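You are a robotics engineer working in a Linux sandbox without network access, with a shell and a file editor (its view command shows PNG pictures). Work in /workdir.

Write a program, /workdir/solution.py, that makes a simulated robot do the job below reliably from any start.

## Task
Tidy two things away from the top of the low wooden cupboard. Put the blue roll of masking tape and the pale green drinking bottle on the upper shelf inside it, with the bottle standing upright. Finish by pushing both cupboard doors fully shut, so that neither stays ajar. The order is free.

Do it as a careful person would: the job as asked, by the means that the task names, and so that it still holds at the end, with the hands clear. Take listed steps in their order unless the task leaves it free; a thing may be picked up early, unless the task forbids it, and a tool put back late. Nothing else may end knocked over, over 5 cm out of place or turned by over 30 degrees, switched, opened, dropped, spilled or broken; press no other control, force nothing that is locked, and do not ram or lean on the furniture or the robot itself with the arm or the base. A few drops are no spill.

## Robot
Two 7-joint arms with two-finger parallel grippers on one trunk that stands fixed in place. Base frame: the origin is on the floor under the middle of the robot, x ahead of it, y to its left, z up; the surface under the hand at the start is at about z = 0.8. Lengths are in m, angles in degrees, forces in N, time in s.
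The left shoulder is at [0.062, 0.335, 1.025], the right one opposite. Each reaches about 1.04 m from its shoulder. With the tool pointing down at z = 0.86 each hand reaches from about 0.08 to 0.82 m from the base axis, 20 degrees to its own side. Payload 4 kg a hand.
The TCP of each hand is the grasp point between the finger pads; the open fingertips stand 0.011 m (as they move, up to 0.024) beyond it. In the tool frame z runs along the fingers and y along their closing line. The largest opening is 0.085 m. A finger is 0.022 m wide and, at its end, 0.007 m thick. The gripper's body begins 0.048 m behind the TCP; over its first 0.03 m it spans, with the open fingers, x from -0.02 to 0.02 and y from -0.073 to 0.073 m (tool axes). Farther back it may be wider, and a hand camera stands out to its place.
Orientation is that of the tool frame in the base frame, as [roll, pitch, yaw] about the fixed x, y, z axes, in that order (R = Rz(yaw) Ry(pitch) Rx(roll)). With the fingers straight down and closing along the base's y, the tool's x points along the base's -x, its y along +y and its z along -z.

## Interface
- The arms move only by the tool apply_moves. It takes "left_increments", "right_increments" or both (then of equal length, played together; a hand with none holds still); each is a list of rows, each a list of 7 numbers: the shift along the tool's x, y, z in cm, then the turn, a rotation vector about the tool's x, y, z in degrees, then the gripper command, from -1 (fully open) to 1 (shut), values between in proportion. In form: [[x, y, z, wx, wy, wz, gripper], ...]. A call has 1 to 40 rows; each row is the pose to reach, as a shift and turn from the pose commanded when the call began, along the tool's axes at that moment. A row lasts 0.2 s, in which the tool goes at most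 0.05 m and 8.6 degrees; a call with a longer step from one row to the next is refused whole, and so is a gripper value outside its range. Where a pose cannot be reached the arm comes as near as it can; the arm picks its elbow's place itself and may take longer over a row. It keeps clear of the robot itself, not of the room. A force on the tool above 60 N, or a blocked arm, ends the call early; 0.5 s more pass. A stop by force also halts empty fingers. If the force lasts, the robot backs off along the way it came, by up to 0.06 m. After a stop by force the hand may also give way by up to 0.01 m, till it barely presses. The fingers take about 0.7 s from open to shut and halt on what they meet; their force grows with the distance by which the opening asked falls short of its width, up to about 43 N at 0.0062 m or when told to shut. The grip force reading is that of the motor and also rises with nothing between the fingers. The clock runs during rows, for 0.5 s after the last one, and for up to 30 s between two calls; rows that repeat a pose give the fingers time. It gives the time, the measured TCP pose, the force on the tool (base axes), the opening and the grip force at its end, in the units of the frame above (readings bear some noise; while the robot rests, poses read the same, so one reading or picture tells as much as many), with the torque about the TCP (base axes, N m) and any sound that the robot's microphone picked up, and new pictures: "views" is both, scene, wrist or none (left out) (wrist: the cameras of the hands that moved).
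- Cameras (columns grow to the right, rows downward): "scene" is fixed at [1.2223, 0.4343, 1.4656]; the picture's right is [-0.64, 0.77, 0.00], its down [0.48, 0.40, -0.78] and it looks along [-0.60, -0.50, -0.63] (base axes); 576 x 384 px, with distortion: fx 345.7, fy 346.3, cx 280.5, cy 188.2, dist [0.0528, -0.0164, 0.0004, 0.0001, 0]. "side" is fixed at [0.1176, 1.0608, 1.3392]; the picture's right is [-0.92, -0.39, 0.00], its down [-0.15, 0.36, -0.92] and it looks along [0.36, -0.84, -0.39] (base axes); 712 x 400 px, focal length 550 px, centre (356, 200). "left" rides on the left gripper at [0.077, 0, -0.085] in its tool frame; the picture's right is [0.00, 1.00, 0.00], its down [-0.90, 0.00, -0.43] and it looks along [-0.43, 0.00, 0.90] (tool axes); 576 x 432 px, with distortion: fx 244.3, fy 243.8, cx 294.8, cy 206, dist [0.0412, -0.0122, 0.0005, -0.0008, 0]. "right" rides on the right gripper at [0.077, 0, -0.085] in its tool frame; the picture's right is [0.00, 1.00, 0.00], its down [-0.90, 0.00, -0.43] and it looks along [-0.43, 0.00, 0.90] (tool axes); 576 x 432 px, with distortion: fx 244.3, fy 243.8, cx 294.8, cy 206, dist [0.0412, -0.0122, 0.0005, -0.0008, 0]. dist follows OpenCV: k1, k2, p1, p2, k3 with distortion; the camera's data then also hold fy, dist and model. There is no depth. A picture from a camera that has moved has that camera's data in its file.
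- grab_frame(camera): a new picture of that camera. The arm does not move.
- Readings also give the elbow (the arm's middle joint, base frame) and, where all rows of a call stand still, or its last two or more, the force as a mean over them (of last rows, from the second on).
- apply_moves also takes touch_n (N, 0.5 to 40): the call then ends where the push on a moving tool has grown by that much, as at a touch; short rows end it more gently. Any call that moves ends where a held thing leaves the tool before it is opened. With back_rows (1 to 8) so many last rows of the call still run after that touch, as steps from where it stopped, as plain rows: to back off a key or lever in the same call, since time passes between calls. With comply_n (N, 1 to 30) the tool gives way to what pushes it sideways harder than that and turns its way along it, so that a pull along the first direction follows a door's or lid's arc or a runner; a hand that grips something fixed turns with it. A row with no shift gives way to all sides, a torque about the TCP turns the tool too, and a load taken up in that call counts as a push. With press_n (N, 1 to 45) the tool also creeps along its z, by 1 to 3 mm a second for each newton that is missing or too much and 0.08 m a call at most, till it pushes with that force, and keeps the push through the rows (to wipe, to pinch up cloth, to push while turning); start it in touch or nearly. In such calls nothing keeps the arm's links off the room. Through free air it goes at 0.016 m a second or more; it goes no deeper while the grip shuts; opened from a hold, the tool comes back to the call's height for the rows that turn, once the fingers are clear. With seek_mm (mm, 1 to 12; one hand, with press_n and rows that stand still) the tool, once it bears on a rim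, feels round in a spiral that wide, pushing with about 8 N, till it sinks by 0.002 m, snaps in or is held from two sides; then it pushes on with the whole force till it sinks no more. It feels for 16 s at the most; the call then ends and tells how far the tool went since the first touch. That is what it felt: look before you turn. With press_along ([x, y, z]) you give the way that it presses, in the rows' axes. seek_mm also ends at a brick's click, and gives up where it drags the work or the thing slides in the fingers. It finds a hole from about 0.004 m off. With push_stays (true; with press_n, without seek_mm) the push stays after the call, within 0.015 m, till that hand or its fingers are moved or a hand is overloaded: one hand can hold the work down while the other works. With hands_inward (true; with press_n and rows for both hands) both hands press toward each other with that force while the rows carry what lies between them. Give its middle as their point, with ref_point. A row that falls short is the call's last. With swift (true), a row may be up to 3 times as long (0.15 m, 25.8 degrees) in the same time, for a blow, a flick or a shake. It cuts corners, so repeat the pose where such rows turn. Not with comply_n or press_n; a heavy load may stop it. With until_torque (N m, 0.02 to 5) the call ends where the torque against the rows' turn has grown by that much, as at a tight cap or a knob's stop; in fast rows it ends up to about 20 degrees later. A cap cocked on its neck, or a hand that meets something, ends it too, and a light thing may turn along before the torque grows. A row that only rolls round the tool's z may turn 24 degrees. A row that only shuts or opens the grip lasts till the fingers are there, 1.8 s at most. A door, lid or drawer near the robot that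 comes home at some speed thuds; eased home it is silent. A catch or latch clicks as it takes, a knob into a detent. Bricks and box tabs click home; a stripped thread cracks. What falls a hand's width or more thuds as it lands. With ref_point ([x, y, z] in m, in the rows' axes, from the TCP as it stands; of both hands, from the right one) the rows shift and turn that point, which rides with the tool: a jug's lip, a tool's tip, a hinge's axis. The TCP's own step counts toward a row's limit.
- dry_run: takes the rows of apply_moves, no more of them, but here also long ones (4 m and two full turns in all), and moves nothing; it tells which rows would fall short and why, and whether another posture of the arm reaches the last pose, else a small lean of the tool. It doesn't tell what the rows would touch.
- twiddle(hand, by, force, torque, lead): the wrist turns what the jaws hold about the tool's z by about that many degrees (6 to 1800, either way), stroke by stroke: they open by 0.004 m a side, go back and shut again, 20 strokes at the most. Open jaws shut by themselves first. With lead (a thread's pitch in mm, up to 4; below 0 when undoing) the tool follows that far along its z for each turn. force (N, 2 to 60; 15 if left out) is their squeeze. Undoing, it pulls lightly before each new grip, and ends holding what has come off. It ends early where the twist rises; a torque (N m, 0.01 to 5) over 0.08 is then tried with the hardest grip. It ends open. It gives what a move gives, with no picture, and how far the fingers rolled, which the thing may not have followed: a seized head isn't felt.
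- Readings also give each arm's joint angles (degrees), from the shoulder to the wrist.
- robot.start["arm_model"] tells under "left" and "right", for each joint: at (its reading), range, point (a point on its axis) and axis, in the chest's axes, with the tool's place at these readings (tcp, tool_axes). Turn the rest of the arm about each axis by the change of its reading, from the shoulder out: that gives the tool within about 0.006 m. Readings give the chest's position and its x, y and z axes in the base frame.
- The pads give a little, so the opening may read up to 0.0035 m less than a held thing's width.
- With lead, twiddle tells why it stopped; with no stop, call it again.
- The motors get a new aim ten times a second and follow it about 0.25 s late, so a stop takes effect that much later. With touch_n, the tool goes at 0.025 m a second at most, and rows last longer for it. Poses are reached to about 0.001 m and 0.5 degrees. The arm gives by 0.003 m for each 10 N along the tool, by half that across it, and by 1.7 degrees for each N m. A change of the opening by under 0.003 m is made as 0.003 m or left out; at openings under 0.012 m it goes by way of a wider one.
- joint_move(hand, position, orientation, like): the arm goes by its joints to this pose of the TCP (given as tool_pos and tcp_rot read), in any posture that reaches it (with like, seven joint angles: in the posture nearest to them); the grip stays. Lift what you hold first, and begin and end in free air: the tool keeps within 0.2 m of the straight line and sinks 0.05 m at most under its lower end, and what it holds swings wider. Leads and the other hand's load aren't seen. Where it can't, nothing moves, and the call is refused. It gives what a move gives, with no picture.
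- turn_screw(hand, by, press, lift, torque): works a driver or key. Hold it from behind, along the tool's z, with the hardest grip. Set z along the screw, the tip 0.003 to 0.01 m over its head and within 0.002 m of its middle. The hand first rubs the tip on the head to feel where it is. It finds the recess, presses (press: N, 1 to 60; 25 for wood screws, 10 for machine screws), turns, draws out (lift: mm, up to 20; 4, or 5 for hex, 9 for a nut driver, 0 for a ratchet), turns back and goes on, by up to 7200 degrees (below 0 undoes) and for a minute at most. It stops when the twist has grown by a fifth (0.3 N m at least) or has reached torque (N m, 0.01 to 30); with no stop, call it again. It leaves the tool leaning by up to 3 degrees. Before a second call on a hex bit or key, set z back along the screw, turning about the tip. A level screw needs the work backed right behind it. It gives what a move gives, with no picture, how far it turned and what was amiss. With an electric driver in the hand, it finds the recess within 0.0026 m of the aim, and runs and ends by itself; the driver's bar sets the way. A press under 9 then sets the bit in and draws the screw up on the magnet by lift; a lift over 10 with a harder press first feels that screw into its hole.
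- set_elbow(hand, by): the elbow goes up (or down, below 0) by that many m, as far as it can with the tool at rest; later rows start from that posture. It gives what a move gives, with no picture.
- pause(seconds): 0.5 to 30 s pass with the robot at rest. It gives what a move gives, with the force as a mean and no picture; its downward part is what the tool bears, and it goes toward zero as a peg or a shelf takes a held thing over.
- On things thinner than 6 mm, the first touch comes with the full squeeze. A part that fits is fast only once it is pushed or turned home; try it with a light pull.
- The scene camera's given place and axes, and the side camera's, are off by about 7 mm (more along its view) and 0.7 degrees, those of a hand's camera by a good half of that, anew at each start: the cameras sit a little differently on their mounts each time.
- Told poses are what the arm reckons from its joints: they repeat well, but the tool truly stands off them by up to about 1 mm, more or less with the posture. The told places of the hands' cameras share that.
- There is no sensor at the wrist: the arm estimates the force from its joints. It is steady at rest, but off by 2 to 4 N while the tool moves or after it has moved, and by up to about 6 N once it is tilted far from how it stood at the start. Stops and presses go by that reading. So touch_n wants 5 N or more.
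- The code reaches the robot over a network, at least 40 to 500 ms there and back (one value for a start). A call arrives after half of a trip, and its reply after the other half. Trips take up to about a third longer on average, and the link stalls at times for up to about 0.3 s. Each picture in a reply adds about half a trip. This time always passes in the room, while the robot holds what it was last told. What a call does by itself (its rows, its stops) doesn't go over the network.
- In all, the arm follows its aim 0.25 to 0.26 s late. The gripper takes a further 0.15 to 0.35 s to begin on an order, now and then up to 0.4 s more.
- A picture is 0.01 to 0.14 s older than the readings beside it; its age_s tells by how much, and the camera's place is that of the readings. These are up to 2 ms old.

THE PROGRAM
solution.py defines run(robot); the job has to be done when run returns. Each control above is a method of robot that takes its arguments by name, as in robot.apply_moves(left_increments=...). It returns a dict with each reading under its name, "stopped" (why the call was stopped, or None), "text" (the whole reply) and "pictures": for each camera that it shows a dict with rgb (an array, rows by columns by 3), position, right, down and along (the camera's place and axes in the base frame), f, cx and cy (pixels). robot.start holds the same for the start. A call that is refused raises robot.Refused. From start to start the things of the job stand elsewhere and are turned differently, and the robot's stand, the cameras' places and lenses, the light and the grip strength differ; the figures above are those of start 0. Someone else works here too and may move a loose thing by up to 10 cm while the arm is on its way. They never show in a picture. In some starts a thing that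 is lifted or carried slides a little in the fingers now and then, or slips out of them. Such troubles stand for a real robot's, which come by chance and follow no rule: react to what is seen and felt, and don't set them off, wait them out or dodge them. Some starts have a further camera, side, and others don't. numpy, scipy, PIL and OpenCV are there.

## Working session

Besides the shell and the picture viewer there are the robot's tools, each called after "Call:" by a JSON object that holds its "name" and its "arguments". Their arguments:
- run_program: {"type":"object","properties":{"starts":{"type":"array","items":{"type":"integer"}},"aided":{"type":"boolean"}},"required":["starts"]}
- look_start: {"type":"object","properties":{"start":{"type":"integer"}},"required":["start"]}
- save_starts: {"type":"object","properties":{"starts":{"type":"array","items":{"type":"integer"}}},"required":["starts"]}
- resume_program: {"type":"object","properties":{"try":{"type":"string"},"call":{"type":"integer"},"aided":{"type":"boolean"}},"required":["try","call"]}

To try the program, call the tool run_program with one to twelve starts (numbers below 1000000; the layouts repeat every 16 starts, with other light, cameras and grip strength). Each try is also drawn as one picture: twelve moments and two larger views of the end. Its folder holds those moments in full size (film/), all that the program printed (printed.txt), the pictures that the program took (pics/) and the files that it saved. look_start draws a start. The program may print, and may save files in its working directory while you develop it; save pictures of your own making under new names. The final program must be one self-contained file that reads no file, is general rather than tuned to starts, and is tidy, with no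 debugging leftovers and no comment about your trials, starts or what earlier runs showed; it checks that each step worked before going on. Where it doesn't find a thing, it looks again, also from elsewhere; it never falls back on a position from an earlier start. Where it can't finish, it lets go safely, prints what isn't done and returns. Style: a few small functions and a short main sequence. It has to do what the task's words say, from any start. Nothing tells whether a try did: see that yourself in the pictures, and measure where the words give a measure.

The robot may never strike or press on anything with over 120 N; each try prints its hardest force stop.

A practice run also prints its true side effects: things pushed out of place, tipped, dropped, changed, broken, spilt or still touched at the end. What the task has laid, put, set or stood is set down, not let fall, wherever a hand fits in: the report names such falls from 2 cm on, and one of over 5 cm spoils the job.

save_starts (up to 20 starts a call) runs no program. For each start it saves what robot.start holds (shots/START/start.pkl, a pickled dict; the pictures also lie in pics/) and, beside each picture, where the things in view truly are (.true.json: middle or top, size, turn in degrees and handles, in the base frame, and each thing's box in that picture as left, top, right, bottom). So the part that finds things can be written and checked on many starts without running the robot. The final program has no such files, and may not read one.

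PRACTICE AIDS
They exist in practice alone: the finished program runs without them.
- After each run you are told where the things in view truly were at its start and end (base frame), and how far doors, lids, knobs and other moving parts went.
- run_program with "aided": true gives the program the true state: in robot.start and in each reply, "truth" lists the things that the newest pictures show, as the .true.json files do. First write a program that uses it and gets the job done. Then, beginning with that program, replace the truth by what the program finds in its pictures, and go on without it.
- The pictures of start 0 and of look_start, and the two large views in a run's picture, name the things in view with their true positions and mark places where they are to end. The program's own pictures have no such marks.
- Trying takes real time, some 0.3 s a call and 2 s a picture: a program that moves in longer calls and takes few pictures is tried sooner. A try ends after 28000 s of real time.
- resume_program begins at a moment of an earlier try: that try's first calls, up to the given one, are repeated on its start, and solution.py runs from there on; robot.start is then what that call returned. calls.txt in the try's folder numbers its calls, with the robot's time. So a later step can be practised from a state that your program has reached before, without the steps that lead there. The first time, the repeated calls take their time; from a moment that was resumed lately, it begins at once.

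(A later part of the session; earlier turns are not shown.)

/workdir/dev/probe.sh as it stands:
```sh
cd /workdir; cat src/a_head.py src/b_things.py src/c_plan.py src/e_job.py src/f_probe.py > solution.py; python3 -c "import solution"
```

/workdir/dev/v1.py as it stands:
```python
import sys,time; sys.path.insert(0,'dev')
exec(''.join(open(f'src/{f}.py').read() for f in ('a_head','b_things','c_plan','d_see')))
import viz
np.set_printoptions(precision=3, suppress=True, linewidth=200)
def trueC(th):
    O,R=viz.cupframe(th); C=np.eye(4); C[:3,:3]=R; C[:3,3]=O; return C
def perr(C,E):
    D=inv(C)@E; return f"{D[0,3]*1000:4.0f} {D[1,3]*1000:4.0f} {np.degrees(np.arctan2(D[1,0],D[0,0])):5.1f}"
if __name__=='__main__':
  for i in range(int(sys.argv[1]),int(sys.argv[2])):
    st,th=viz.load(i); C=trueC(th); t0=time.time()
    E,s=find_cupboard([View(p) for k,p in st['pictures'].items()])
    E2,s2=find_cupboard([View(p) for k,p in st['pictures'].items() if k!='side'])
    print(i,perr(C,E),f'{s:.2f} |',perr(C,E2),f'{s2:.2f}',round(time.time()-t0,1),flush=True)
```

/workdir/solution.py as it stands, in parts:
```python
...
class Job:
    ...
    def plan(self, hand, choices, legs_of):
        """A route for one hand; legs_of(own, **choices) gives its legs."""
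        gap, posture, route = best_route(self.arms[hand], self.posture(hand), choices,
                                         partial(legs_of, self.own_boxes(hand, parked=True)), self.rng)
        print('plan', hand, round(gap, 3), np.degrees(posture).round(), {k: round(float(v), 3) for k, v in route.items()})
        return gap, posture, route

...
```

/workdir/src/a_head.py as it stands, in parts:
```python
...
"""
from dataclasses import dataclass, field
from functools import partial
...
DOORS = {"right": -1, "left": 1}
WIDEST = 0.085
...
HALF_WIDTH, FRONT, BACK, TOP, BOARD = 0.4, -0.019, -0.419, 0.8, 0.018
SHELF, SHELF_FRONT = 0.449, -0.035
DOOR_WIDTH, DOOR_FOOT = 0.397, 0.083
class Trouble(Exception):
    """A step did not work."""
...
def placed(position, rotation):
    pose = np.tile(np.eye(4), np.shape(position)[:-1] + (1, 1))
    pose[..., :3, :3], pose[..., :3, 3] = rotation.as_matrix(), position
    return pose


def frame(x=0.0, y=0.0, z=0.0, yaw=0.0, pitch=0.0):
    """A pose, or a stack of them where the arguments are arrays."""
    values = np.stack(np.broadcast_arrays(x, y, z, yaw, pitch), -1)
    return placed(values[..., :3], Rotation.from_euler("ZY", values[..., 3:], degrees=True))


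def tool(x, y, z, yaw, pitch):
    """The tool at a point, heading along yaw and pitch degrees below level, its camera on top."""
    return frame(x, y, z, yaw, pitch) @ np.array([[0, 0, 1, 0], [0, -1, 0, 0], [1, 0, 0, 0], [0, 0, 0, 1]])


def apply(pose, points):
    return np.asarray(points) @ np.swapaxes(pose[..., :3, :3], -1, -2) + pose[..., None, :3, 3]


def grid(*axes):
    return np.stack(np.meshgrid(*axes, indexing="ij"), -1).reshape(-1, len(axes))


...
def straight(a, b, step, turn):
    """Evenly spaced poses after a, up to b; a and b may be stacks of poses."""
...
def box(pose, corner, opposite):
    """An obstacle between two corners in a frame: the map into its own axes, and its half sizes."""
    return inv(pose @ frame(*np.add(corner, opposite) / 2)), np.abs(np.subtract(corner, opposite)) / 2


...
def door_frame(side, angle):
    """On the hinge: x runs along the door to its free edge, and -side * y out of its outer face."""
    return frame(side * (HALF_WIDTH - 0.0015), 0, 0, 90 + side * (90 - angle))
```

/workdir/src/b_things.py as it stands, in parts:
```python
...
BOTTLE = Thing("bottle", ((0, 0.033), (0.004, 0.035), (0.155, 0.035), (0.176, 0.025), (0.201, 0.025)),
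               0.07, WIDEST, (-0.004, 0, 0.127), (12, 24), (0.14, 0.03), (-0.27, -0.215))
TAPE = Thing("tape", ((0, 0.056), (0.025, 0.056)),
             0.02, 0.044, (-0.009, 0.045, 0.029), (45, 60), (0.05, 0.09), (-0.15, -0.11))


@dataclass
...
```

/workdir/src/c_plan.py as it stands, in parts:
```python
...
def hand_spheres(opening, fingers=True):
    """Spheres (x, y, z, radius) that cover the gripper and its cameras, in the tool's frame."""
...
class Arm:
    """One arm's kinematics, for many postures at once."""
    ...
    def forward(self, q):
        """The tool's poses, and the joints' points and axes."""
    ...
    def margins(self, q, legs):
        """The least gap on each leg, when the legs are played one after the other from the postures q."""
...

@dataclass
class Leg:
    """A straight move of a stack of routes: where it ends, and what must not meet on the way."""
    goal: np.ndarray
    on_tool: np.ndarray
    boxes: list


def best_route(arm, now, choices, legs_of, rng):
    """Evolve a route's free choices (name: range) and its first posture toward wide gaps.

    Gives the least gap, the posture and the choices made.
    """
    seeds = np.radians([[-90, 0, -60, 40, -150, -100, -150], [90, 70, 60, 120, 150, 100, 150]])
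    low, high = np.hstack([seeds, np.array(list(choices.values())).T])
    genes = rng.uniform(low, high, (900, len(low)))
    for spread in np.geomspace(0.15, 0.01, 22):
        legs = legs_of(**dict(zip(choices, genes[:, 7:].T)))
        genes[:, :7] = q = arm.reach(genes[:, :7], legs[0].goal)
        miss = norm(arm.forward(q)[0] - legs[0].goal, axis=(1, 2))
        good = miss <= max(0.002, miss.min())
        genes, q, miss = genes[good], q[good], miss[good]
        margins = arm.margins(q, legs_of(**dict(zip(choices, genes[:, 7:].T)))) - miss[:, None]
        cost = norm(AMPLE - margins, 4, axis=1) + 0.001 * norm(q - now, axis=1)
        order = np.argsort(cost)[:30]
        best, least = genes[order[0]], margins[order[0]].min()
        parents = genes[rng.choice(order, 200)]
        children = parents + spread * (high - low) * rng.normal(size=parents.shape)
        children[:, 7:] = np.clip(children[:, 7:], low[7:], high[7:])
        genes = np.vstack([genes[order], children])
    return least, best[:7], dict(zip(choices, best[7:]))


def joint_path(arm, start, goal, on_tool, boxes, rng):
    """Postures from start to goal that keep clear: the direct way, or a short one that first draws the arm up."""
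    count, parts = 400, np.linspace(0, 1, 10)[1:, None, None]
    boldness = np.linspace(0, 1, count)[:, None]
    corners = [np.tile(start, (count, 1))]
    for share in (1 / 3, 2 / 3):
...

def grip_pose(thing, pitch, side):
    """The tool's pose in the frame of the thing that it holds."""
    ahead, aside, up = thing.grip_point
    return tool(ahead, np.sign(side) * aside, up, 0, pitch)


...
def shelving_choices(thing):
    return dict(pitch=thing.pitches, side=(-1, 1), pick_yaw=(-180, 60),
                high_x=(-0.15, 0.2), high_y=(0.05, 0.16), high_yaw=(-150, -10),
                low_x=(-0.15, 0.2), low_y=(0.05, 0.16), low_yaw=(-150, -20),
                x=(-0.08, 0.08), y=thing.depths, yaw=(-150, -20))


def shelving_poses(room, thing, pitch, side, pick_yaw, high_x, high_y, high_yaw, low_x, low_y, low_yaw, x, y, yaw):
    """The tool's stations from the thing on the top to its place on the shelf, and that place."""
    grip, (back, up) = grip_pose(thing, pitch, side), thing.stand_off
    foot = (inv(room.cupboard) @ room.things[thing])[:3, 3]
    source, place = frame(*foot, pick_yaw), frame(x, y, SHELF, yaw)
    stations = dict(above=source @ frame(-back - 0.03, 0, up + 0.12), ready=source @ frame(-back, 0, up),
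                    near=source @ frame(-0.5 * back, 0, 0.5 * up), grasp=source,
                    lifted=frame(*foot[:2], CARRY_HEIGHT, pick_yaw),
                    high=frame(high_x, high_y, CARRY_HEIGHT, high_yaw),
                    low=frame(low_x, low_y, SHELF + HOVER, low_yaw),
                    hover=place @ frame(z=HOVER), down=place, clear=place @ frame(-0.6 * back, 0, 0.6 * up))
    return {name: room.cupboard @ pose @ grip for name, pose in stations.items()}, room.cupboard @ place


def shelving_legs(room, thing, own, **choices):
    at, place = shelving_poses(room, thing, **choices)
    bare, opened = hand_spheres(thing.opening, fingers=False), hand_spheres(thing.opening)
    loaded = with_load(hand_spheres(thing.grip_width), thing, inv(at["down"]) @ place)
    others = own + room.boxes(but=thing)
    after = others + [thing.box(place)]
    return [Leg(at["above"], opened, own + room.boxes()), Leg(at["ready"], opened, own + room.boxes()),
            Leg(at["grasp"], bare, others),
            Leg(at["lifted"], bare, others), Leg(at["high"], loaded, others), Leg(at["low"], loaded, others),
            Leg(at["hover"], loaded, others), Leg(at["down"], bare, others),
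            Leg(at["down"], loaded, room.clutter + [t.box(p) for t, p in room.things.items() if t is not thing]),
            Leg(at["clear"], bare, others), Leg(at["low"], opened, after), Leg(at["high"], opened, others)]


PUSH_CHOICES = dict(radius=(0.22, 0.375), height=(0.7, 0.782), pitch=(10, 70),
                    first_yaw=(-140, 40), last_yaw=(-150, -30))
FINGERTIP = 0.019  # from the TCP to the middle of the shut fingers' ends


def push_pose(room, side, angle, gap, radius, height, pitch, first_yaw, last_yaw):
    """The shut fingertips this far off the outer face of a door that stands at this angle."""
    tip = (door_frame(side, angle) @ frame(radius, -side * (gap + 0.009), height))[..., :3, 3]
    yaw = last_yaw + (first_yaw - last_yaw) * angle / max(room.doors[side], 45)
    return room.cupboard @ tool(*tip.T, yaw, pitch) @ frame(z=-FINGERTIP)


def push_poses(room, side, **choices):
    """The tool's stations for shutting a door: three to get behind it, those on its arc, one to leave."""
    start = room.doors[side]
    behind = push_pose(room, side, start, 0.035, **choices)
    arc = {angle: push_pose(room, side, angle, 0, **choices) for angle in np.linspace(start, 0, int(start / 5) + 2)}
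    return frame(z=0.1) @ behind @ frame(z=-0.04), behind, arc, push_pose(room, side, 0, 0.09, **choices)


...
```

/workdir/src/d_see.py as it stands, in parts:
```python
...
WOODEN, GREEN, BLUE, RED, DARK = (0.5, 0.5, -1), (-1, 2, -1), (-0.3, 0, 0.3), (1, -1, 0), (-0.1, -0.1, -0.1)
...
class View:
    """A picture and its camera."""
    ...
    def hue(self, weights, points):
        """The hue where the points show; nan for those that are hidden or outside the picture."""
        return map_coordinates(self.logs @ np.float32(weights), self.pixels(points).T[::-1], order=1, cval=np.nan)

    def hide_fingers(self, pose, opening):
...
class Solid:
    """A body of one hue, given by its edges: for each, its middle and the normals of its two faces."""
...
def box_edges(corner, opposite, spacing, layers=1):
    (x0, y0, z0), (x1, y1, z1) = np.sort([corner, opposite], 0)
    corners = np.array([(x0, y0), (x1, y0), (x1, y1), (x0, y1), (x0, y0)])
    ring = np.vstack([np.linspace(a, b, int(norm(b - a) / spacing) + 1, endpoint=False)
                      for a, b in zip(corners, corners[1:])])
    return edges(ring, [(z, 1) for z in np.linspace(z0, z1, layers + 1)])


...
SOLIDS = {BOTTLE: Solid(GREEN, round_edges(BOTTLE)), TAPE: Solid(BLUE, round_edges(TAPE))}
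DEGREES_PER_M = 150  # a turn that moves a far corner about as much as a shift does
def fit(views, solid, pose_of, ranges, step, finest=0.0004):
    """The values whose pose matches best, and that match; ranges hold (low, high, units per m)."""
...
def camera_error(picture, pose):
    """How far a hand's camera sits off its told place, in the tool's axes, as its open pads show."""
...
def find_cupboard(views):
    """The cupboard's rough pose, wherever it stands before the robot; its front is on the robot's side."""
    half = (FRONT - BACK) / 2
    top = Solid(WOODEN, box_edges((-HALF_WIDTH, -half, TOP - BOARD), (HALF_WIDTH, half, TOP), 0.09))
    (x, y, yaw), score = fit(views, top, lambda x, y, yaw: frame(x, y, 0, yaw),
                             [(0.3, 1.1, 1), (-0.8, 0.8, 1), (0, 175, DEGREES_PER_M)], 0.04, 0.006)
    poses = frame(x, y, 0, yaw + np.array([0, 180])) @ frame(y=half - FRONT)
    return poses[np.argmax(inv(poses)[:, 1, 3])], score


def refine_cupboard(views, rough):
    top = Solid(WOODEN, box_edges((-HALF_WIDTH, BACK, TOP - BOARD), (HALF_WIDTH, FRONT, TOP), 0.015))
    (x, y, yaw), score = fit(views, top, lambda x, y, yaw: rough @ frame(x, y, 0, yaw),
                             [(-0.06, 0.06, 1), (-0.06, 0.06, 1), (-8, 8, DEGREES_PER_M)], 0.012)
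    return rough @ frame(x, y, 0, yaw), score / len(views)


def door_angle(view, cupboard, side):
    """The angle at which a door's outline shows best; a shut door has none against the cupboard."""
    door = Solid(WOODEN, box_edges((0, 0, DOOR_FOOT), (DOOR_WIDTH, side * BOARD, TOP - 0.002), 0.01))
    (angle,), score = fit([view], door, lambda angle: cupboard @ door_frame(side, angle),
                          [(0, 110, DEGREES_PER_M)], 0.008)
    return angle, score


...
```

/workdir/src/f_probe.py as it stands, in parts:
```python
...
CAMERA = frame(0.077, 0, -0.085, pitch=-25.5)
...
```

```bash
cd /workdir && mkdir -p old && cp -r src old/src_probe && python3 - <<'E'
import re
def sub(p,a,b):
    s=open(p).read(); assert s.count(a)==1,(p,a,s.count(a)); open(p,'w').write(s.replace(a,b))
def between(p,a,b,new):
    s=open(p).read(); i=s.index(a); j=s.index(b,i) if b else len(s); open(p,'w').write(s[:i]+new+s[j:])

sub('src/a_head.py','def grid(*axes):','''def apart(a, b):
    return norm(a[:3, 3] - b[:3, 3])


def grid(*axes):''')

between('src/b_things.py','@dataclass\nclass Room:',None,'''@dataclass
class Room:
    """What has been seen so far."""
    cupboard: np.ndarray
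    doors: dict      # side: angle
    clutter: list    # boxes round what stays on the top and the shelf
    waiting: dict    # thing still on the top: its pose, or None while that isn't known

    def door_boxes(self, side, angle):
        hinge = self.cupboard @ door_frame(side, angle)
        return [box(hinge, (0, 0, 0), (DOOR_WIDTH, side * BOARD, TOP)),
                box(hinge, (0.345, 0, 0.58), (0.361, -side * 0.045, 0.755))]

    def boxes(self, but=None):
        """All that the arm keeps off, but for one thing or one door; a loose thing may be anywhere on the top."""
        loose = max([thing.height for thing in self.waiting if thing is not but], default=0)
        corners = [((-3, -2, 0), (3, BACK - 0.005, 3)),  # the wall
                   ((0.54, -1, 0), (2, 0.1, 1.4)),       # the furniture beside
                   ((-0.5, 0.69, 0), (2, 2, 0.9)),       # the furniture opposite
                   ((-HALF_WIDTH, BACK, TOP - BOARD), (HALF_WIDTH, FRONT, TOP + loose)),
                   ((-HALF_WIDTH, BACK, 0), (HALF_WIDTH, SHELF_FRONT, SHELF))]
        corners += [((side * (HALF_WIDTH - BOARD), BACK, 0), (side * HALF_WIDTH, FRONT, TOP)) for side in (-1, 1)]
        boxes = [box(self.cupboard, *pair) for pair in corners] + self.clutter
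        for side, angle in self.doors.items():
            boxes += self.door_boxes(side, angle) if side != but else []
        return boxes


# The robot's own platform, mast and two arm bases, and the space behind it that no camera looks at.
TRUNK = [box(np.eye(4), *pair) for pair in (
    ((-0.13, -0.46, 0), (0.15, 0.46, 0.745)), ((-0.12, -0.06, 0), (0, 0.06, 2)),
    ((0.01, 0.28, 0), (0.11, 0.38, 1.07)), ((0.01, -0.28, 0), (0.11, -0.38, 1.07)), ((-2, -2, 0), (-0.12, 2, 3)))]

# Until the room has been seen, the arms stay high up and close to the robot.
UNSEEN = [box(np.eye(4), *pair) for pair in (
    ((0.2, -2, 0), (2, 2, TOP + BOTTLE.height)), ((0.8, -2, 0), (2, 2, 3)),
    ((-2, -2, 0), (2, -0.64, 3)), ((-2, 0.7, 0), (2, 2, 3)))]
''')
sub('src/a_head.py','import dataclass, field','import dataclass')

p='src/c_plan.py'
sub(p,'''        miss = norm(arm.forward(q)[0] - legs[0].goal, axis=(1, 2))
''','''        miss = norm(arm.forward(q)[0] - legs[0].goal, axis=(1, 2)) + (q[:, 1] < 0.1)
''')
sub(p,"    Gives the least gap, the posture and the choices made.","    Gives the least gap, the posture and the choices made. Only postures with the shoulder's lift\n    above zero count, since the others mirror them.")
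sub(p,"room.things[thing])[:3, 3]","room.waiting[thing])[:3, 3]")
between(p,'    after = others + [thing.box(place)]','\n\n\nPUSH_CHOICES','''    before, after = others + [thing.box(room.waiting[thing])], others + [thing.box(place)]
    return [Leg(at["above"], opened, own + room.boxes()), Leg(at["ready"], opened, before),
            Leg(at["grasp"], bare, others), Leg(at["lifted"], bare, others),
            Leg(at["high"], loaded, others), Leg(at["low"], loaded, others), Leg(at["hover"], loaded, others),
            Leg(at["down"], bare, others), Leg(at["down"], loaded, room.clutter),
            Leg(at["clear"], bare, others), Leg(at["low"], opened, after), Leg(at["high"], opened, others)]''')
sub(p,'def grip_pose(','''CAMERA = frame(0.077, 0, -0.085, pitch=-25.5)  # in the tool's frame, looking along its own z
LOOKOUT = dict(yaw=(-15, -5), pitch=(52, 60), distance=(0.85, 0.95))
FROM_FRONT = dict(yaw=(-96, -76), pitch=(45, 47), distance=(0.7, 0.74))
FROM_ABOVE = dict(yaw=(-120, -40), pitch=(55, 70), distance=(0.5, 0.6))


def view_legs(aim, boxes, own, yaw, pitch, distance):
    goal = aim @ tool(0, 0, 0, yaw, pitch) @ frame(z=-distance) @ inv(CAMERA)
    return [Leg(goal, hand_spheres(0), own + boxes)]


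def grip_pose(''')
sub(p,"    behind = push_pose(room, side, start, 0.035, **choices)","    behind = push_pose(room, side, start, 0.04, **choices)")

p='src/d_see.py'
between(p,'def door_angle(',None,'''def door_angle(views, cupboard, side):
    """The angle at which an open door's outline shows best, and how well."""
    door = Solid(WOODEN, box_edges((0, 0, DOOR_FOOT), (DOOR_WIDTH, side * BOARD, TOP - 0.002), 0.01, 15))
    (angle,), score = fit(views, door, lambda angle: cupboard @ door_frame(side, angle),
                          [(0, 110, DEGREES_PER_M)], 0.008)
    return angle, score / len(views)


def find_thing(view, thing, middle, across, deep):
    """Where the thing stands upright within so much of a middle, and how well it matches there."""
    (x, y), score = fit([view], SOLIDS[thing], lambda x, y: middle @ frame(x, y),
                        [(-across, across, 1), (-deep, deep, 1)], 0.01)
    return middle @ frame(x, y), score


def find_clutter(view, cupboard, hue, excess, level, height, low, high):
    """Boxes, one for each 0.1 m of its width, round what stands out in hue from a surface between two corners."""
    xs, ys = (np.arange(a, b, 0.005) for a, b in zip(low, high))
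    hues = view.hue(hue, apply(cupboard, grid(xs, ys, [level + 0.6 * height]))).reshape(len(xs), len(ys))
    marked = cv2.morphologyEx(np.uint8(hues > np.nanmedian(hues) + excess), cv2.MORPH_OPEN, np.ones((3, 3)))
    count, labels = cv2.connectedComponents(marked)
    patches = [low + 0.005 * np.argwhere(labels == label) for label in range(1, count)]
    strips = [patch[(patch[:, 0] - patch[0, 0]) // 0.1 == k] for patch in patches if len(patch) > 60 for k in range(8)]
    return [box(cupboard, (*strip.min(0), level), (*strip.max(0), level + height)) for strip in strips if len(strip)]
''')
sub(p,"    return poses[np.argmax(inv(poses)[:, 1, 3])], score","    return poses[np.argmax(inv(poses)[:, 1, 3])]")
sub(p,"    (x, y, yaw), score = fit(views, top, lambda x, y, yaw: frame(x, y, 0, yaw),\n                             [","    (x, y, yaw), _ = fit(views, top, lambda x, y, yaw: frame(x, y, 0, yaw),\n                         [")
E
cat > src/e_job.py <<'E'

# ---------------------------------------------------------------- moving the robot

GOOD_GAP, LEAST_GAP = 0.024, 0.005


def rod(a, b, radius):
    """A box round the link from a to b."""
    x, y, z = b - a
    along = frame(*a, np.degrees(np.arctan2(y, x)), -np.degrees(np.arctan2(z, np.hypot(x, y))))
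    return box(along, (-radius, -radius, -radius), (norm(b - a) + radius, radius, radius))


class Hand:
    """One of the robot's arms with its gripper and camera."""

    def __init__(self, job, name):
        self.job, self.robot, self.name = job, job.robot, name
        self.arm, self.asked = Arm(job.now, name), WIDEST
        self.camera_error, self.camera_match = camera_error(job.now["pictures"][name], self.pose)

    def reading(self, what):
        return self.job.now[f"{self.name}_{what}"]

    @property
    def pose(self):
        return placed(self.reading("tool_pos"), Rotation.from_euler("xyz", self.reading("tcp_rot"), degrees=True))

    @property
    def posture(self):
        return np.radians(self.reading("joint angles"))

    def boxes(self):
        (pose,), (points,), _ = self.arm.forward(self.posture[None])
        return [rod(points[1], points[3], 0.06), rod(points[3], points[5], 0.06),
                box(pose, (-0.07, -0.075, -0.3), (0.11, 0.075, 0.02))]

    def look(self):
        picture = self.robot.grab_frame(camera=self.name)["pictures"][self.name]
        if self.camera_match < 0.6 and self.asked == WIDEST:
            self.camera_error, self.camera_match = camera_error(picture, self.pose)
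        view = View(picture, self.pose[:3, :3] @ self.camera_error)
        view.hide_fingers(self.pose, self.asked)
        return view

    def play(self, poses, **options):
        """Pass through the poses, one to a row; tells why that was stopped, if it was."""
        for first in range(0, len(poses), 40):
            local = inv(self.pose) @ poses[first:first + 40]
            turns = Rotation.from_matrix(local[:, :3, :3]).as_rotvec(degrees=True)
            rows = np.column_stack([100 * local[:, :3, 3], turns, np.full(len(local), 1 - 2 * self.asked / WIDEST)])
            self.job.now = self.robot.apply_moves(**{f"{self.name}_increments": rows.tolist()}, **options)
            if self.job.now["stopped"]:
                return self.job.now["stopped"]
        return None

    def follow(self, poses, **options):
        stopped = self.play(poses, **options)
        if stopped or apart(self.pose, poses[-1]) > 0.02:
            raise Trouble(stopped or f"the {self.name} arm fell short")

    def move(self, *goals, step=0.03, **options):
        """Go straight from goal to goal."""
        for goal in goals:
            self.follow(straight(self.pose, goal, step, 200 * step), **options)

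    def feel(self, goal, force):
        """Creep toward the goal; tells whether something pushed back with this force."""
        return bool(self.play(straight(self.pose, goal, 0.002, 2), touch_n=force))

    def grip(self, opening):
        self.asked = opening
        self.play(np.array([self.pose] * 2))

    def joint_step(self, q, halvings=3):
        """One move by the joints, or two of half the size where the robot refuses it."""
        pose = self.arm.forward(q[None])[0][0]
        angles = Rotation.from_matrix(pose[:3, :3]).as_euler("xyz", degrees=True)
        try:
            self.job.now = self.robot.joint_move(hand=self.name, position=pose[:3, 3].tolist(),
                                                 orientation=angles.tolist(), like=np.degrees(q).tolist())
        except self.robot.Refused:
            if not halvings:
                raise
            self.joint_step((self.posture + q) / 2, halvings - 1)
            self.joint_step(q, halvings - 1)
        if self.job.now["stopped"]:
            raise Trouble(self.job.now["stopped"])

    def swing(self, goal):
        """Take the empty hand to a posture, clear of the room and the other arm."""
        boxes = TRUNK + self.job.other(self).boxes() + self.job.boxes()
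        for corner in joint_path(self.arm, self.posture, goal, hand_spheres(self.asked), boxes, self.job.rng):
            for q in np.linspace(self.posture, corner, int(np.abs(corner - self.posture).max() / 0.7) + 2)[1:]:
                self.joint_step(q)

    def park(self):
        """Draw the arm up over its shoulder, out of the other's way."""
        goal = np.radians([0, 8, 0, 20, 0, 45, 0]) + self.posture * [0, 0, 0, 0, 1, 0, 1]
        if np.abs(self.posture - goal)[1::2].max() > 0.2:
            self.swing(goal)


class Job:
    """The robot, its latest readings and what is known of the room."""

    def __init__(self, robot):
        self.robot, self.now, self.room = robot, robot.start, None
        self.rng = np.random.default_rng(0)
        self.hands = [Hand(self, name) for name in ("left", "right")]  # the one last used comes first

    def other(self, hand):
        return self.hands[hand is self.hands[0]]

    def boxes(self):
        return self.room.boxes() if self.room else UNSEEN

    def begin(self, opening, choices, legs_of):
        """Plan a route for whichever hand has a good one, and take that hand to its start; gives both."""
        legs_of, plans = partial(legs_of, TRUNK), []
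        for hand in self.hands * 2:
            plans.append((*best_route(hand.arm, hand.posture, choices, legs_of, self.rng), hand))
            if plans[-1][0] > GOOD_GAP:
                break
        gap, posture, route, hand = max(plans, key=lambda plan: plan[0])
        if gap < LEAST_GAP:
            raise Trouble("neither arm has a clear route")
        self.hands = [hand, self.other(hand)]
        self.other(hand).park()
        hand.grip(opening)
        hand.swing(posture)
        legs = legs_of(**{name: np.array([value]) for name, value in route.items()})
        if hand.arm.margins(hand.posture[None], legs).min() < gap / 2:
            raise Trouble(f"the {hand.name} arm did not get to its posture")
        return hand, route

    def look_at(self, aim, choices):
        hand, _ = self.begin(0, choices, partial(view_legs, aim, self.boxes()))
        return hand.look()
E
cat > src/f_main.py <<'E'


# ---------------------------------------------------------------- the job

PLAIN, FAINT = 0.6, 0.35  # the match that a thing needs to be found anew, and where it is expected
TRIES = 6


def look_round(job):
    """Look from high up, one way after the other, until the cupboard shows; gives its pose and that view."""
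    for aside in (0, -0.3, 0.3):
        view = job.look_at(frame(0.78, aside, TOP), LOOKOUT)
        scene = View(job.robot.grab_frame(camera="scene")["pictures"]["scene"])
        cupboard, match = refine_cupboard([view], find_cupboard([view, scene]))
        if match > FAINT:
            return cupboard, view
    raise Trouble("the cupboard is not in sight")


def survey(job):
    """Find the cupboard, then its doors and what is on it and in it from the front."""
    job.room = None
    cupboard, high_view = look_round(job)
    door_sweep = box(cupboard, (-0.6, 0, 0), (0.6, DOOR_WIDTH, TOP))
    job.room = Room(cupboard, {}, [door_sweep], dict.fromkeys(THINGS))
    view = job.look_at(cupboard @ frame(0, -0.2, 0.62), FROM_FRONT)
    cupboard, match = refine_cupboard([high_view, view], cupboard)
    doors = {side: door_angle([high_view, view], cupboard, side) for side in DOORS.values()}
    if match < FAINT or min(match for _, match in doors.values()) < 0.2:
        raise Trouble("the cupboard and its doors don't show well")
    clutter = (find_clutter(view, cupboard, RED, 0.3, TOP, 0.065, (-HALF_WIDTH, BACK), (HALF_WIDTH, FRONT))
               + find_clutter(view, cupboard, WOODEN, 0.2, SHELF, 0.08, (-0.37, -0.25), (0.37, SHELF_FRONT)))
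    job.room = Room(cupboard, {side: angle for side, (angle, _) in doors.items()}, clutter, {})
    job.room.waiting = {thing: on_top(job.room, view, thing) for thing in THINGS}


def on_top(room, view, thing):
    """Where the view shows the thing on the cupboard's top, or None."""
    middle = room.cupboard @ frame(0, (FRONT + BACK) / 2, TOP)
    pose, match = find_thing(view, thing, middle, HALF_WIDTH, (FRONT - BACK) / 2)
    return pose if match > PLAIN else None


def still_at(view, thing, expected, leeway):
    """Where the view shows the thing standing close to the expected pose, or None."""
    pose, match = find_thing(view, thing, expected, 0.04, 0.04)
    return pose if match > FAINT and apart(pose, expected) < leeway else None


def seek(job, thing):
    """Unless the thing's place is known, look for it from one viewpoint after the other."""
    room = job.room
    for x, z, choices in ((0, 0.62, FROM_FRONT), (-0.2, TOP, FROM_ABOVE), (0.2, TOP, FROM_ABOVE)):
        if room.waiting[thing] is None:
            room.waiting[thing] = on_top(room, job.look_at(room.cupboard @ frame(x, -0.2, z), choices), thing)
    if room.waiting[thing] is None:
        raise Trouble(f"the {thing.name} is not in sight")


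def close_in(room, hand, thing, route):
    """Bring the fingers round the thing, looking at each station where it is now; gives the stations and its place."""
    for station, leeway in (("above", 0.025), ("ready", 0.008), ("near", 0.008), ("grasp", 0.012)):
        at, place = shelving_poses(room, thing, **route)
        hand.move(at[station], **(dict(step=0.005, touch_n=15) if station == "grasp" else {}))
        room.waiting[thing] = still_at(hand.look(), thing, room.waiting[thing], leeway)
        if room.waiting[thing] is None:
            raise Trouble(f"the {thing.name} is no longer where it was")
    return at, place


def check_grip(hand, thing):
    if abs(hand.reading("opening") - thing.grip_width) > 0.006:
        raise Trouble(f"the {thing.name} is not between the fingers")


def carry_in(hand, thing, at):
    """Lift the gripped thing and lower it until the shelf bears it; failing that, return over the top."""
    passed = []
    try:
        for station, step in (("lifted", 0.01), ("high", 0.03), ("low", 0.03), ("hover", 0.03)):
            check_grip(hand, thing)
            hand.move(at[station], step=step)
            passed.append(at[station])
        if not hand.feel(frame(z=-0.025) @ at["down"], 7):
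            raise Trouble("the shelf was not felt")
        check_grip(hand, thing)
    except Trouble:
        hand.move(*reversed(passed))
        raise


def let_go(hand, thing):
    """Set down whatever is in the fingers, and open them."""
    if hand.asked == 0 and hand.reading("opening") > 0.008:
        hand.feel(frame(z=-0.11) @ hand.pose, 7)
    hand.grip(thing.opening)


def withdraw(hand, thing, at, place):
    """Open the fingers and leave the cupboard; gives where the thing is seen to stand, or None."""
    hand.grip(thing.opening)
    pose = None
    for station, step in (("clear", 0.015), ("low", 0.03)):
        hand.move(at[station], step=step)
        if pose is None:
            pose = still_at(hand.look(), thing, place, 0.035)
    hand.move(at["high"])
    return pose


def shelve(job, thing):
    room = job.room
    seek(job, thing)
    hand, route = job.begin(thing.opening, shelving_choices(thing), partial(shelving_legs, room, thing))
    above = hand.pose
    try:
        at, place = close_in(room, hand, thing, route)
        hand.grip(0)
        carry_in(hand, thing, at)
    except Trouble:
        let_go(hand, thing)
        hand.move(above, step=0.015)
        room.waiting[thing] = on_top(room, hand.look(), thing)
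        raise
    room.waiting[thing] = None
    pose = withdraw(hand, thing, at, place)
    if pose is None:
        raise Trouble(f"the {thing.name} does not stand where it was set")
    del room.waiting[thing]
    room.clutter.append(thing.box(pose))


def shut(job, side):
    """Push a door along its arc with the fingertips, then on until it bears against the cupboard."""
    room = job.room
    hand, route = job.begin(0, PUSH_CHOICES, partial(push_legs, room, side))
    planned, (angle, match) = room.doors[side], door_angle([hand.look()], room.cupboard, side)
    if match > FAINT:
        room.doors[side] = angle
    if abs(room.doors[side] - planned) > 8:
        raise Trouble("the door is no longer where it was")
    above, behind, _, clear = push_poses(room, side, **route)
    arc = np.array([push_pose(room, side, angle, 0, **route) for angle in np.linspace(room.doors[side] + 5, 6, 40)])
    hand.move(behind, arc[0], step=0.015)
    hand.follow(arc[1:])
    borne = hand.feel(push_pose(room, side, 0, -0.035, **route), 12)
    miss = apart(hand.pose, push_pose(room, side, 0, 0, **route))
    hand.move(clear)
    if not borne or miss > 0.02:
        raise Trouble("the door did not come home")
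    room.doors[side] = 0


def raise_hands(job):
    for hand in job.hands:
        hand.play(straight(hand.pose, frame(x=-0.02, z=0.05) @ hand.pose, 0.02, 5))


def succeeds(job, name, step):
    for _ in range(TRIES):
        try:
            step(job)
            return True
        except (Trouble, job.robot.Refused) as trouble:
            print(f"Trying to {name}: {trouble}")
    return False


def run(robot):
    job = Job(robot)
    steps = {"raise the hands": raise_hands, "find the cupboard": survey,
             **{f"shelve the {thing.name}": partial(shelve, thing=thing) for thing in THINGS},
             **{f"shut the {name} door": partial(shut, side=side) for name, side in DOORS.items()},
             "draw the arm back": lambda job: job.hands[0].park()}
    for done, (name, step) in enumerate(steps.items()):
        if not succeeds(job, name, step):
            print("Not done:", ", ".join(list(steps)[done:]))
            return
    print("Done.")
E
python3 - <<'E'
p='/workdir/src/b_things.py'; s=open(p).read()
s=s.replace("(-0.15, -0.11))\n","(-0.15, -0.11))\nTHINGS = (BOTTLE, TAPE)  # the one that goes deeper comes first\n"); open(p,'w').write(s)
E
cat > src/z_dev.py <<'E'


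# ================= dev hooks
import builtins, pickle, time
_S = dict(n=0, truth={}, job=None)
NAMES = {BOTTLE: 'green drinking bottle', TAPE: 'masking tape'}
np.set_printoptions(precision=3, suppress=True, linewidth=200)


def log(*a):
    with open('log.txt', 'a') as f:
        builtins.print(f"{_S['job'].now['clock']:.1f}" if _S['job'] else '', *a, file=f)


def print(*a):
    log('PRINT', *a)
    builtins.print(*[str(x)[:130] for x in a])


def _wrap(owner, name, after):
    old = owner[name] if isinstance(owner, dict) else getattr(owner, name)
    def new(*a, **k):
        r = old(*a, **k)
        after(r, *a, **k)
        return r
    owner.__setitem__(name, new) if isinstance(owner, dict) else setattr(owner, name, new)


class Spy:
    def __init__(self, robot):
        self.r, self.start, self.Refused = robot, robot.start, robot.Refused
        th = {t['name']: t for t in robot.start.get('truth', [])}
        _S['C'] = None
        if th:
            a, b = (np.array(th[f'{s} store cupboard door']['pivot'][:2]) for s in ('left', 'right'))
            _S['C'] = frame(*(a + b) / 2, 0, th['top store cupboard shelf']['yaw'] + 180)
    def grab_frame(self, camera):
        r = self.r.grab_frame(camera=camera)
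        _S['truth'] = th = {t['name']: t for t in r.get('truth', [])}
        _S['n'] += 1
        job = _S['job']; hand = next((h for h in job.hands if h.name == camera), None)
        pickle.dump(dict(pic=r['pictures'][camera], truth=th, tool=hand and hand.pose, hand=camera, tag=str(_S['n']), cupboard=_S['C'],
                         opening=hand and hand.asked, est=job.room and job.room.cupboard), open(f"snap_{_S['n']:03d}_{camera}.pkl", 'wb'))
        log('snap', _S['n'], camera, {k[:8]: (v.get('centre'), v.get('tilt', v.get('now'))) for k, v in th.items() if k in NAMES.values() or 'door' in k})
        return r
    def _say(self, h, r, *what):
        log(h, *what, 'p', r[h + '_tool_pos'], 'q', np.round(r[h + '_joint angles']), 'F', r[h + '_ft_force'], 'op', r[h + '_opening'], (r['stopped'] or '')[:90],
            [l for l in r['text'].split('\n') if 'sound' in l or 'heard' in l or 'click' in l or 'thud' in l])
    def apply_moves(self, **k):
        r = self.r.apply_moves(**k)
        h = 'left' if 'left_increments' in k else 'right'
        self._say(h, r, 'rows', len(k[h + '_increments']), k.get('touch_n', ''))
        return r
    def joint_move(self, **k):
        try:
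            r = self.r.joint_move(**k)
        except self.Refused as e:
            log('REFUSED', np.round(k['like']), e)
            raise
        dq = np.abs(np.array(r[k['hand'] + '_joint angles']) - k['like']).max()
        self._say(k['hand'], r, 'jm', np.round(k['like']), 'BIGDQ' if dq > 20 else '')
        return r


def _cup(r, views, rough):
    if _S['C'] is not None:
        D = inv(_S['C']) @ r[0]
        log('CUPBOARD', len(views), f"{D[0,3]*1000:.0f} {D[1,3]*1000:.0f} {np.degrees(np.arctan2(D[1,0],D[0,0])):.1f} score {r[1]:.2f}")
    else:
        log('CUPBOARD', len(views), r[0][:2, 3], f'{r[1]:.2f}')


def _thing(r, view, thing, middle, across, deep):
    t = _S['truth'].get(NAMES[thing])
    log('THING', thing.name, 'wide' if across > .1 else f'shift {1000*apart(r[0], middle):.0f}', f'score {r[1]:.2f}', 'err', f"{1000*norm(r[0][:2,3]-t['centre'][:2]):.0f}" if t else '-')


G = globals()
_wrap(G, 'refine_cupboard', _cup)
_wrap(G, 'find_thing', _thing)
_wrap(G, 'door_angle', lambda r, views, c, side: log('DOOR', side, len(views), '%.1f %.2f' % r))
_wrap(G, 'find_clutter', lambda r, v, c, *a: log('CLUTTER', [(inv(c) @ inv(b[0]))[:2, 3].round(2).tolist() + b[1][:2].round(2).tolist() for b in r]))
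_wrap(G, 'best_route', lambda r, arm, *a: log('PLAN', 'left' if arm.points[0, 1] > 0 else 'right', round(r[0], 3), np.degrees(r[1]).round(), {k: round(float(v), 3) for k, v in r[2].items()}))
_wrap(Hand, 'feel', lambda r, hand, goal, force: log('FEEL', r, force, 'left to go %.1f' % (1000 * apart(hand.pose, goal))))
_wrap(Job, '__init__', lambda r, job, robot: _S.update(job=job))
_run = run


def run(robot):
    t0 = time.process_time()
    _run(Spy(robot))
    log('CPU', round(time.process_time() - t0))
E
cat > dev/build.sh <<'E'
cd /workdir; cat src/a_head.py src/b_things.py src/c_plan.py src/d_see.py src/e_job.py src/f_main.py > solution.py
[ "$1" = final ] || cat src/z_dev.py >> solution.py
python3 -c "import solution"; wc -l solution.py
E
sed -i '/^HANDS = /d' src/a_head.py; sed -i "s/^import viz$/import viz; HANDS=('left','right')/" dev/v1.py; rm src/f_probe.py; sh dev/build.sh
```

```text
979 solution.py
```

Call:
{"name": "run_program", "arguments": {"starts": [7,5], "aided": true}}

```text
start 7: the program ran to its end; ended at 300 s after 104 calls; force stops 0; side effects: none; picture: runs/015_start7/film.png
truly, at the start (base frame, m): masking tape middle [0.746, -0.156, 0.812], turned 38.0 degrees; top store cupboard shelf top [0.845, 0.145, 0.449], turned -135.0 degrees; green drinking bottle middle [0.491, 0.025, 0.899], turned 23.0 degrees; left store cupboard door middle [0.778, 0.624, 0.441], turned to 60.0 degrees (shut 0.0, open 108.0); right store cupboard door middle [0.367, 0.211, 0.441], turned to 60.0 degrees (shut 0.0, open 108.0)
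truly, at the end (base frame, m): masking tape middle [0.799, 0.256, 0.461], turned 35.0 degrees; top store cupboard shelf top [0.845, 0.145, 0.449], turned -135.0 degrees; green drinking bottle middle [0.825, 0.122, 0.548], turned 76.0 degrees; left store cupboard door middle [0.839, 0.433, 0.441], turned to -0.0 degrees (shut 0.0, open 108.0); right store cupboard door middle [0.557, 0.151, 0.441], turned to -0.0 degrees (shut 0.0, open 108.0)
truly, parts that move: left store cupboard door turns from 0 (shut) to 108 (open) degrees: 60 at the start, -0 to 60 on the way, -0 at the end; right store cupboard door turns from 0 (shut) to 108 (open) degrees: 60 at the start, 0 to 60 on the way, -0 at the end
Trying to find the cupboard: stopped (right hand): the arm was blocked; the commanded pose is now the measured one
Trying to find the cupboard: stopped (right hand): the arm was blocked (hand on something outside); the commanded pose is now the 
Trying to find the cupboard: stopped (right hand): the arm was blocked; the commanded pose is now the measured one
Done.

start 5: the program ran to its end; ended at 288 s after 108 calls; force stops 0; side effects: none; picture: runs/015_start5/film.png
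truly, at the start (base frame, m): masking tape middle [0.494, -0.579, 0.812], turned -59.0 degrees; top store cupboard shelf top [0.65, -0.445, 0.449], turned 180.0 degrees; green drinking bottle middle [0.496, -0.403, 0.899], turned 78.0 degrees; left store cupboard door middle [0.941, -0.06, 0.441], turned to 60.0 degrees (shut 0.0, open 108.0); right store cupboard door middle [0.359, -0.06, 0.441], turned to 60.0 degrees (shut 0.0, open 108.0); bottle cap middle [0.496, -0.403, 0.99], turned 78.0 degrees
truly, at the end (base frame, m): masking tape middle [0.68, -0.338, 0.461], turned -29.0 degrees; top store cupboard shelf top [0.65, -0.445, 0.449], turned 180.0 degrees; green drinking bottle middle [0.606, -0.452, 0.548], turned 69.0 degrees; left store cupboard door middle [0.849, -0.237, 0.441], turned to -0.0 degrees (shut 0.0, open 108.0); right store cupboard door middle [0.451, -0.237, 0.441], turned to -0.0 degrees (shut 0.0, open 108.0)
truly, parts that move: left store cupboard door turns from 0 (shut) to 108 (open) degrees: 60 at the start, -0 to 60 on the way, -0 at the end; right store cupboard door turns from 0 (shut) to 108 (open) degrees: 60 at the start, 0 to 60 on the way, -0 at the end
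Done.
```

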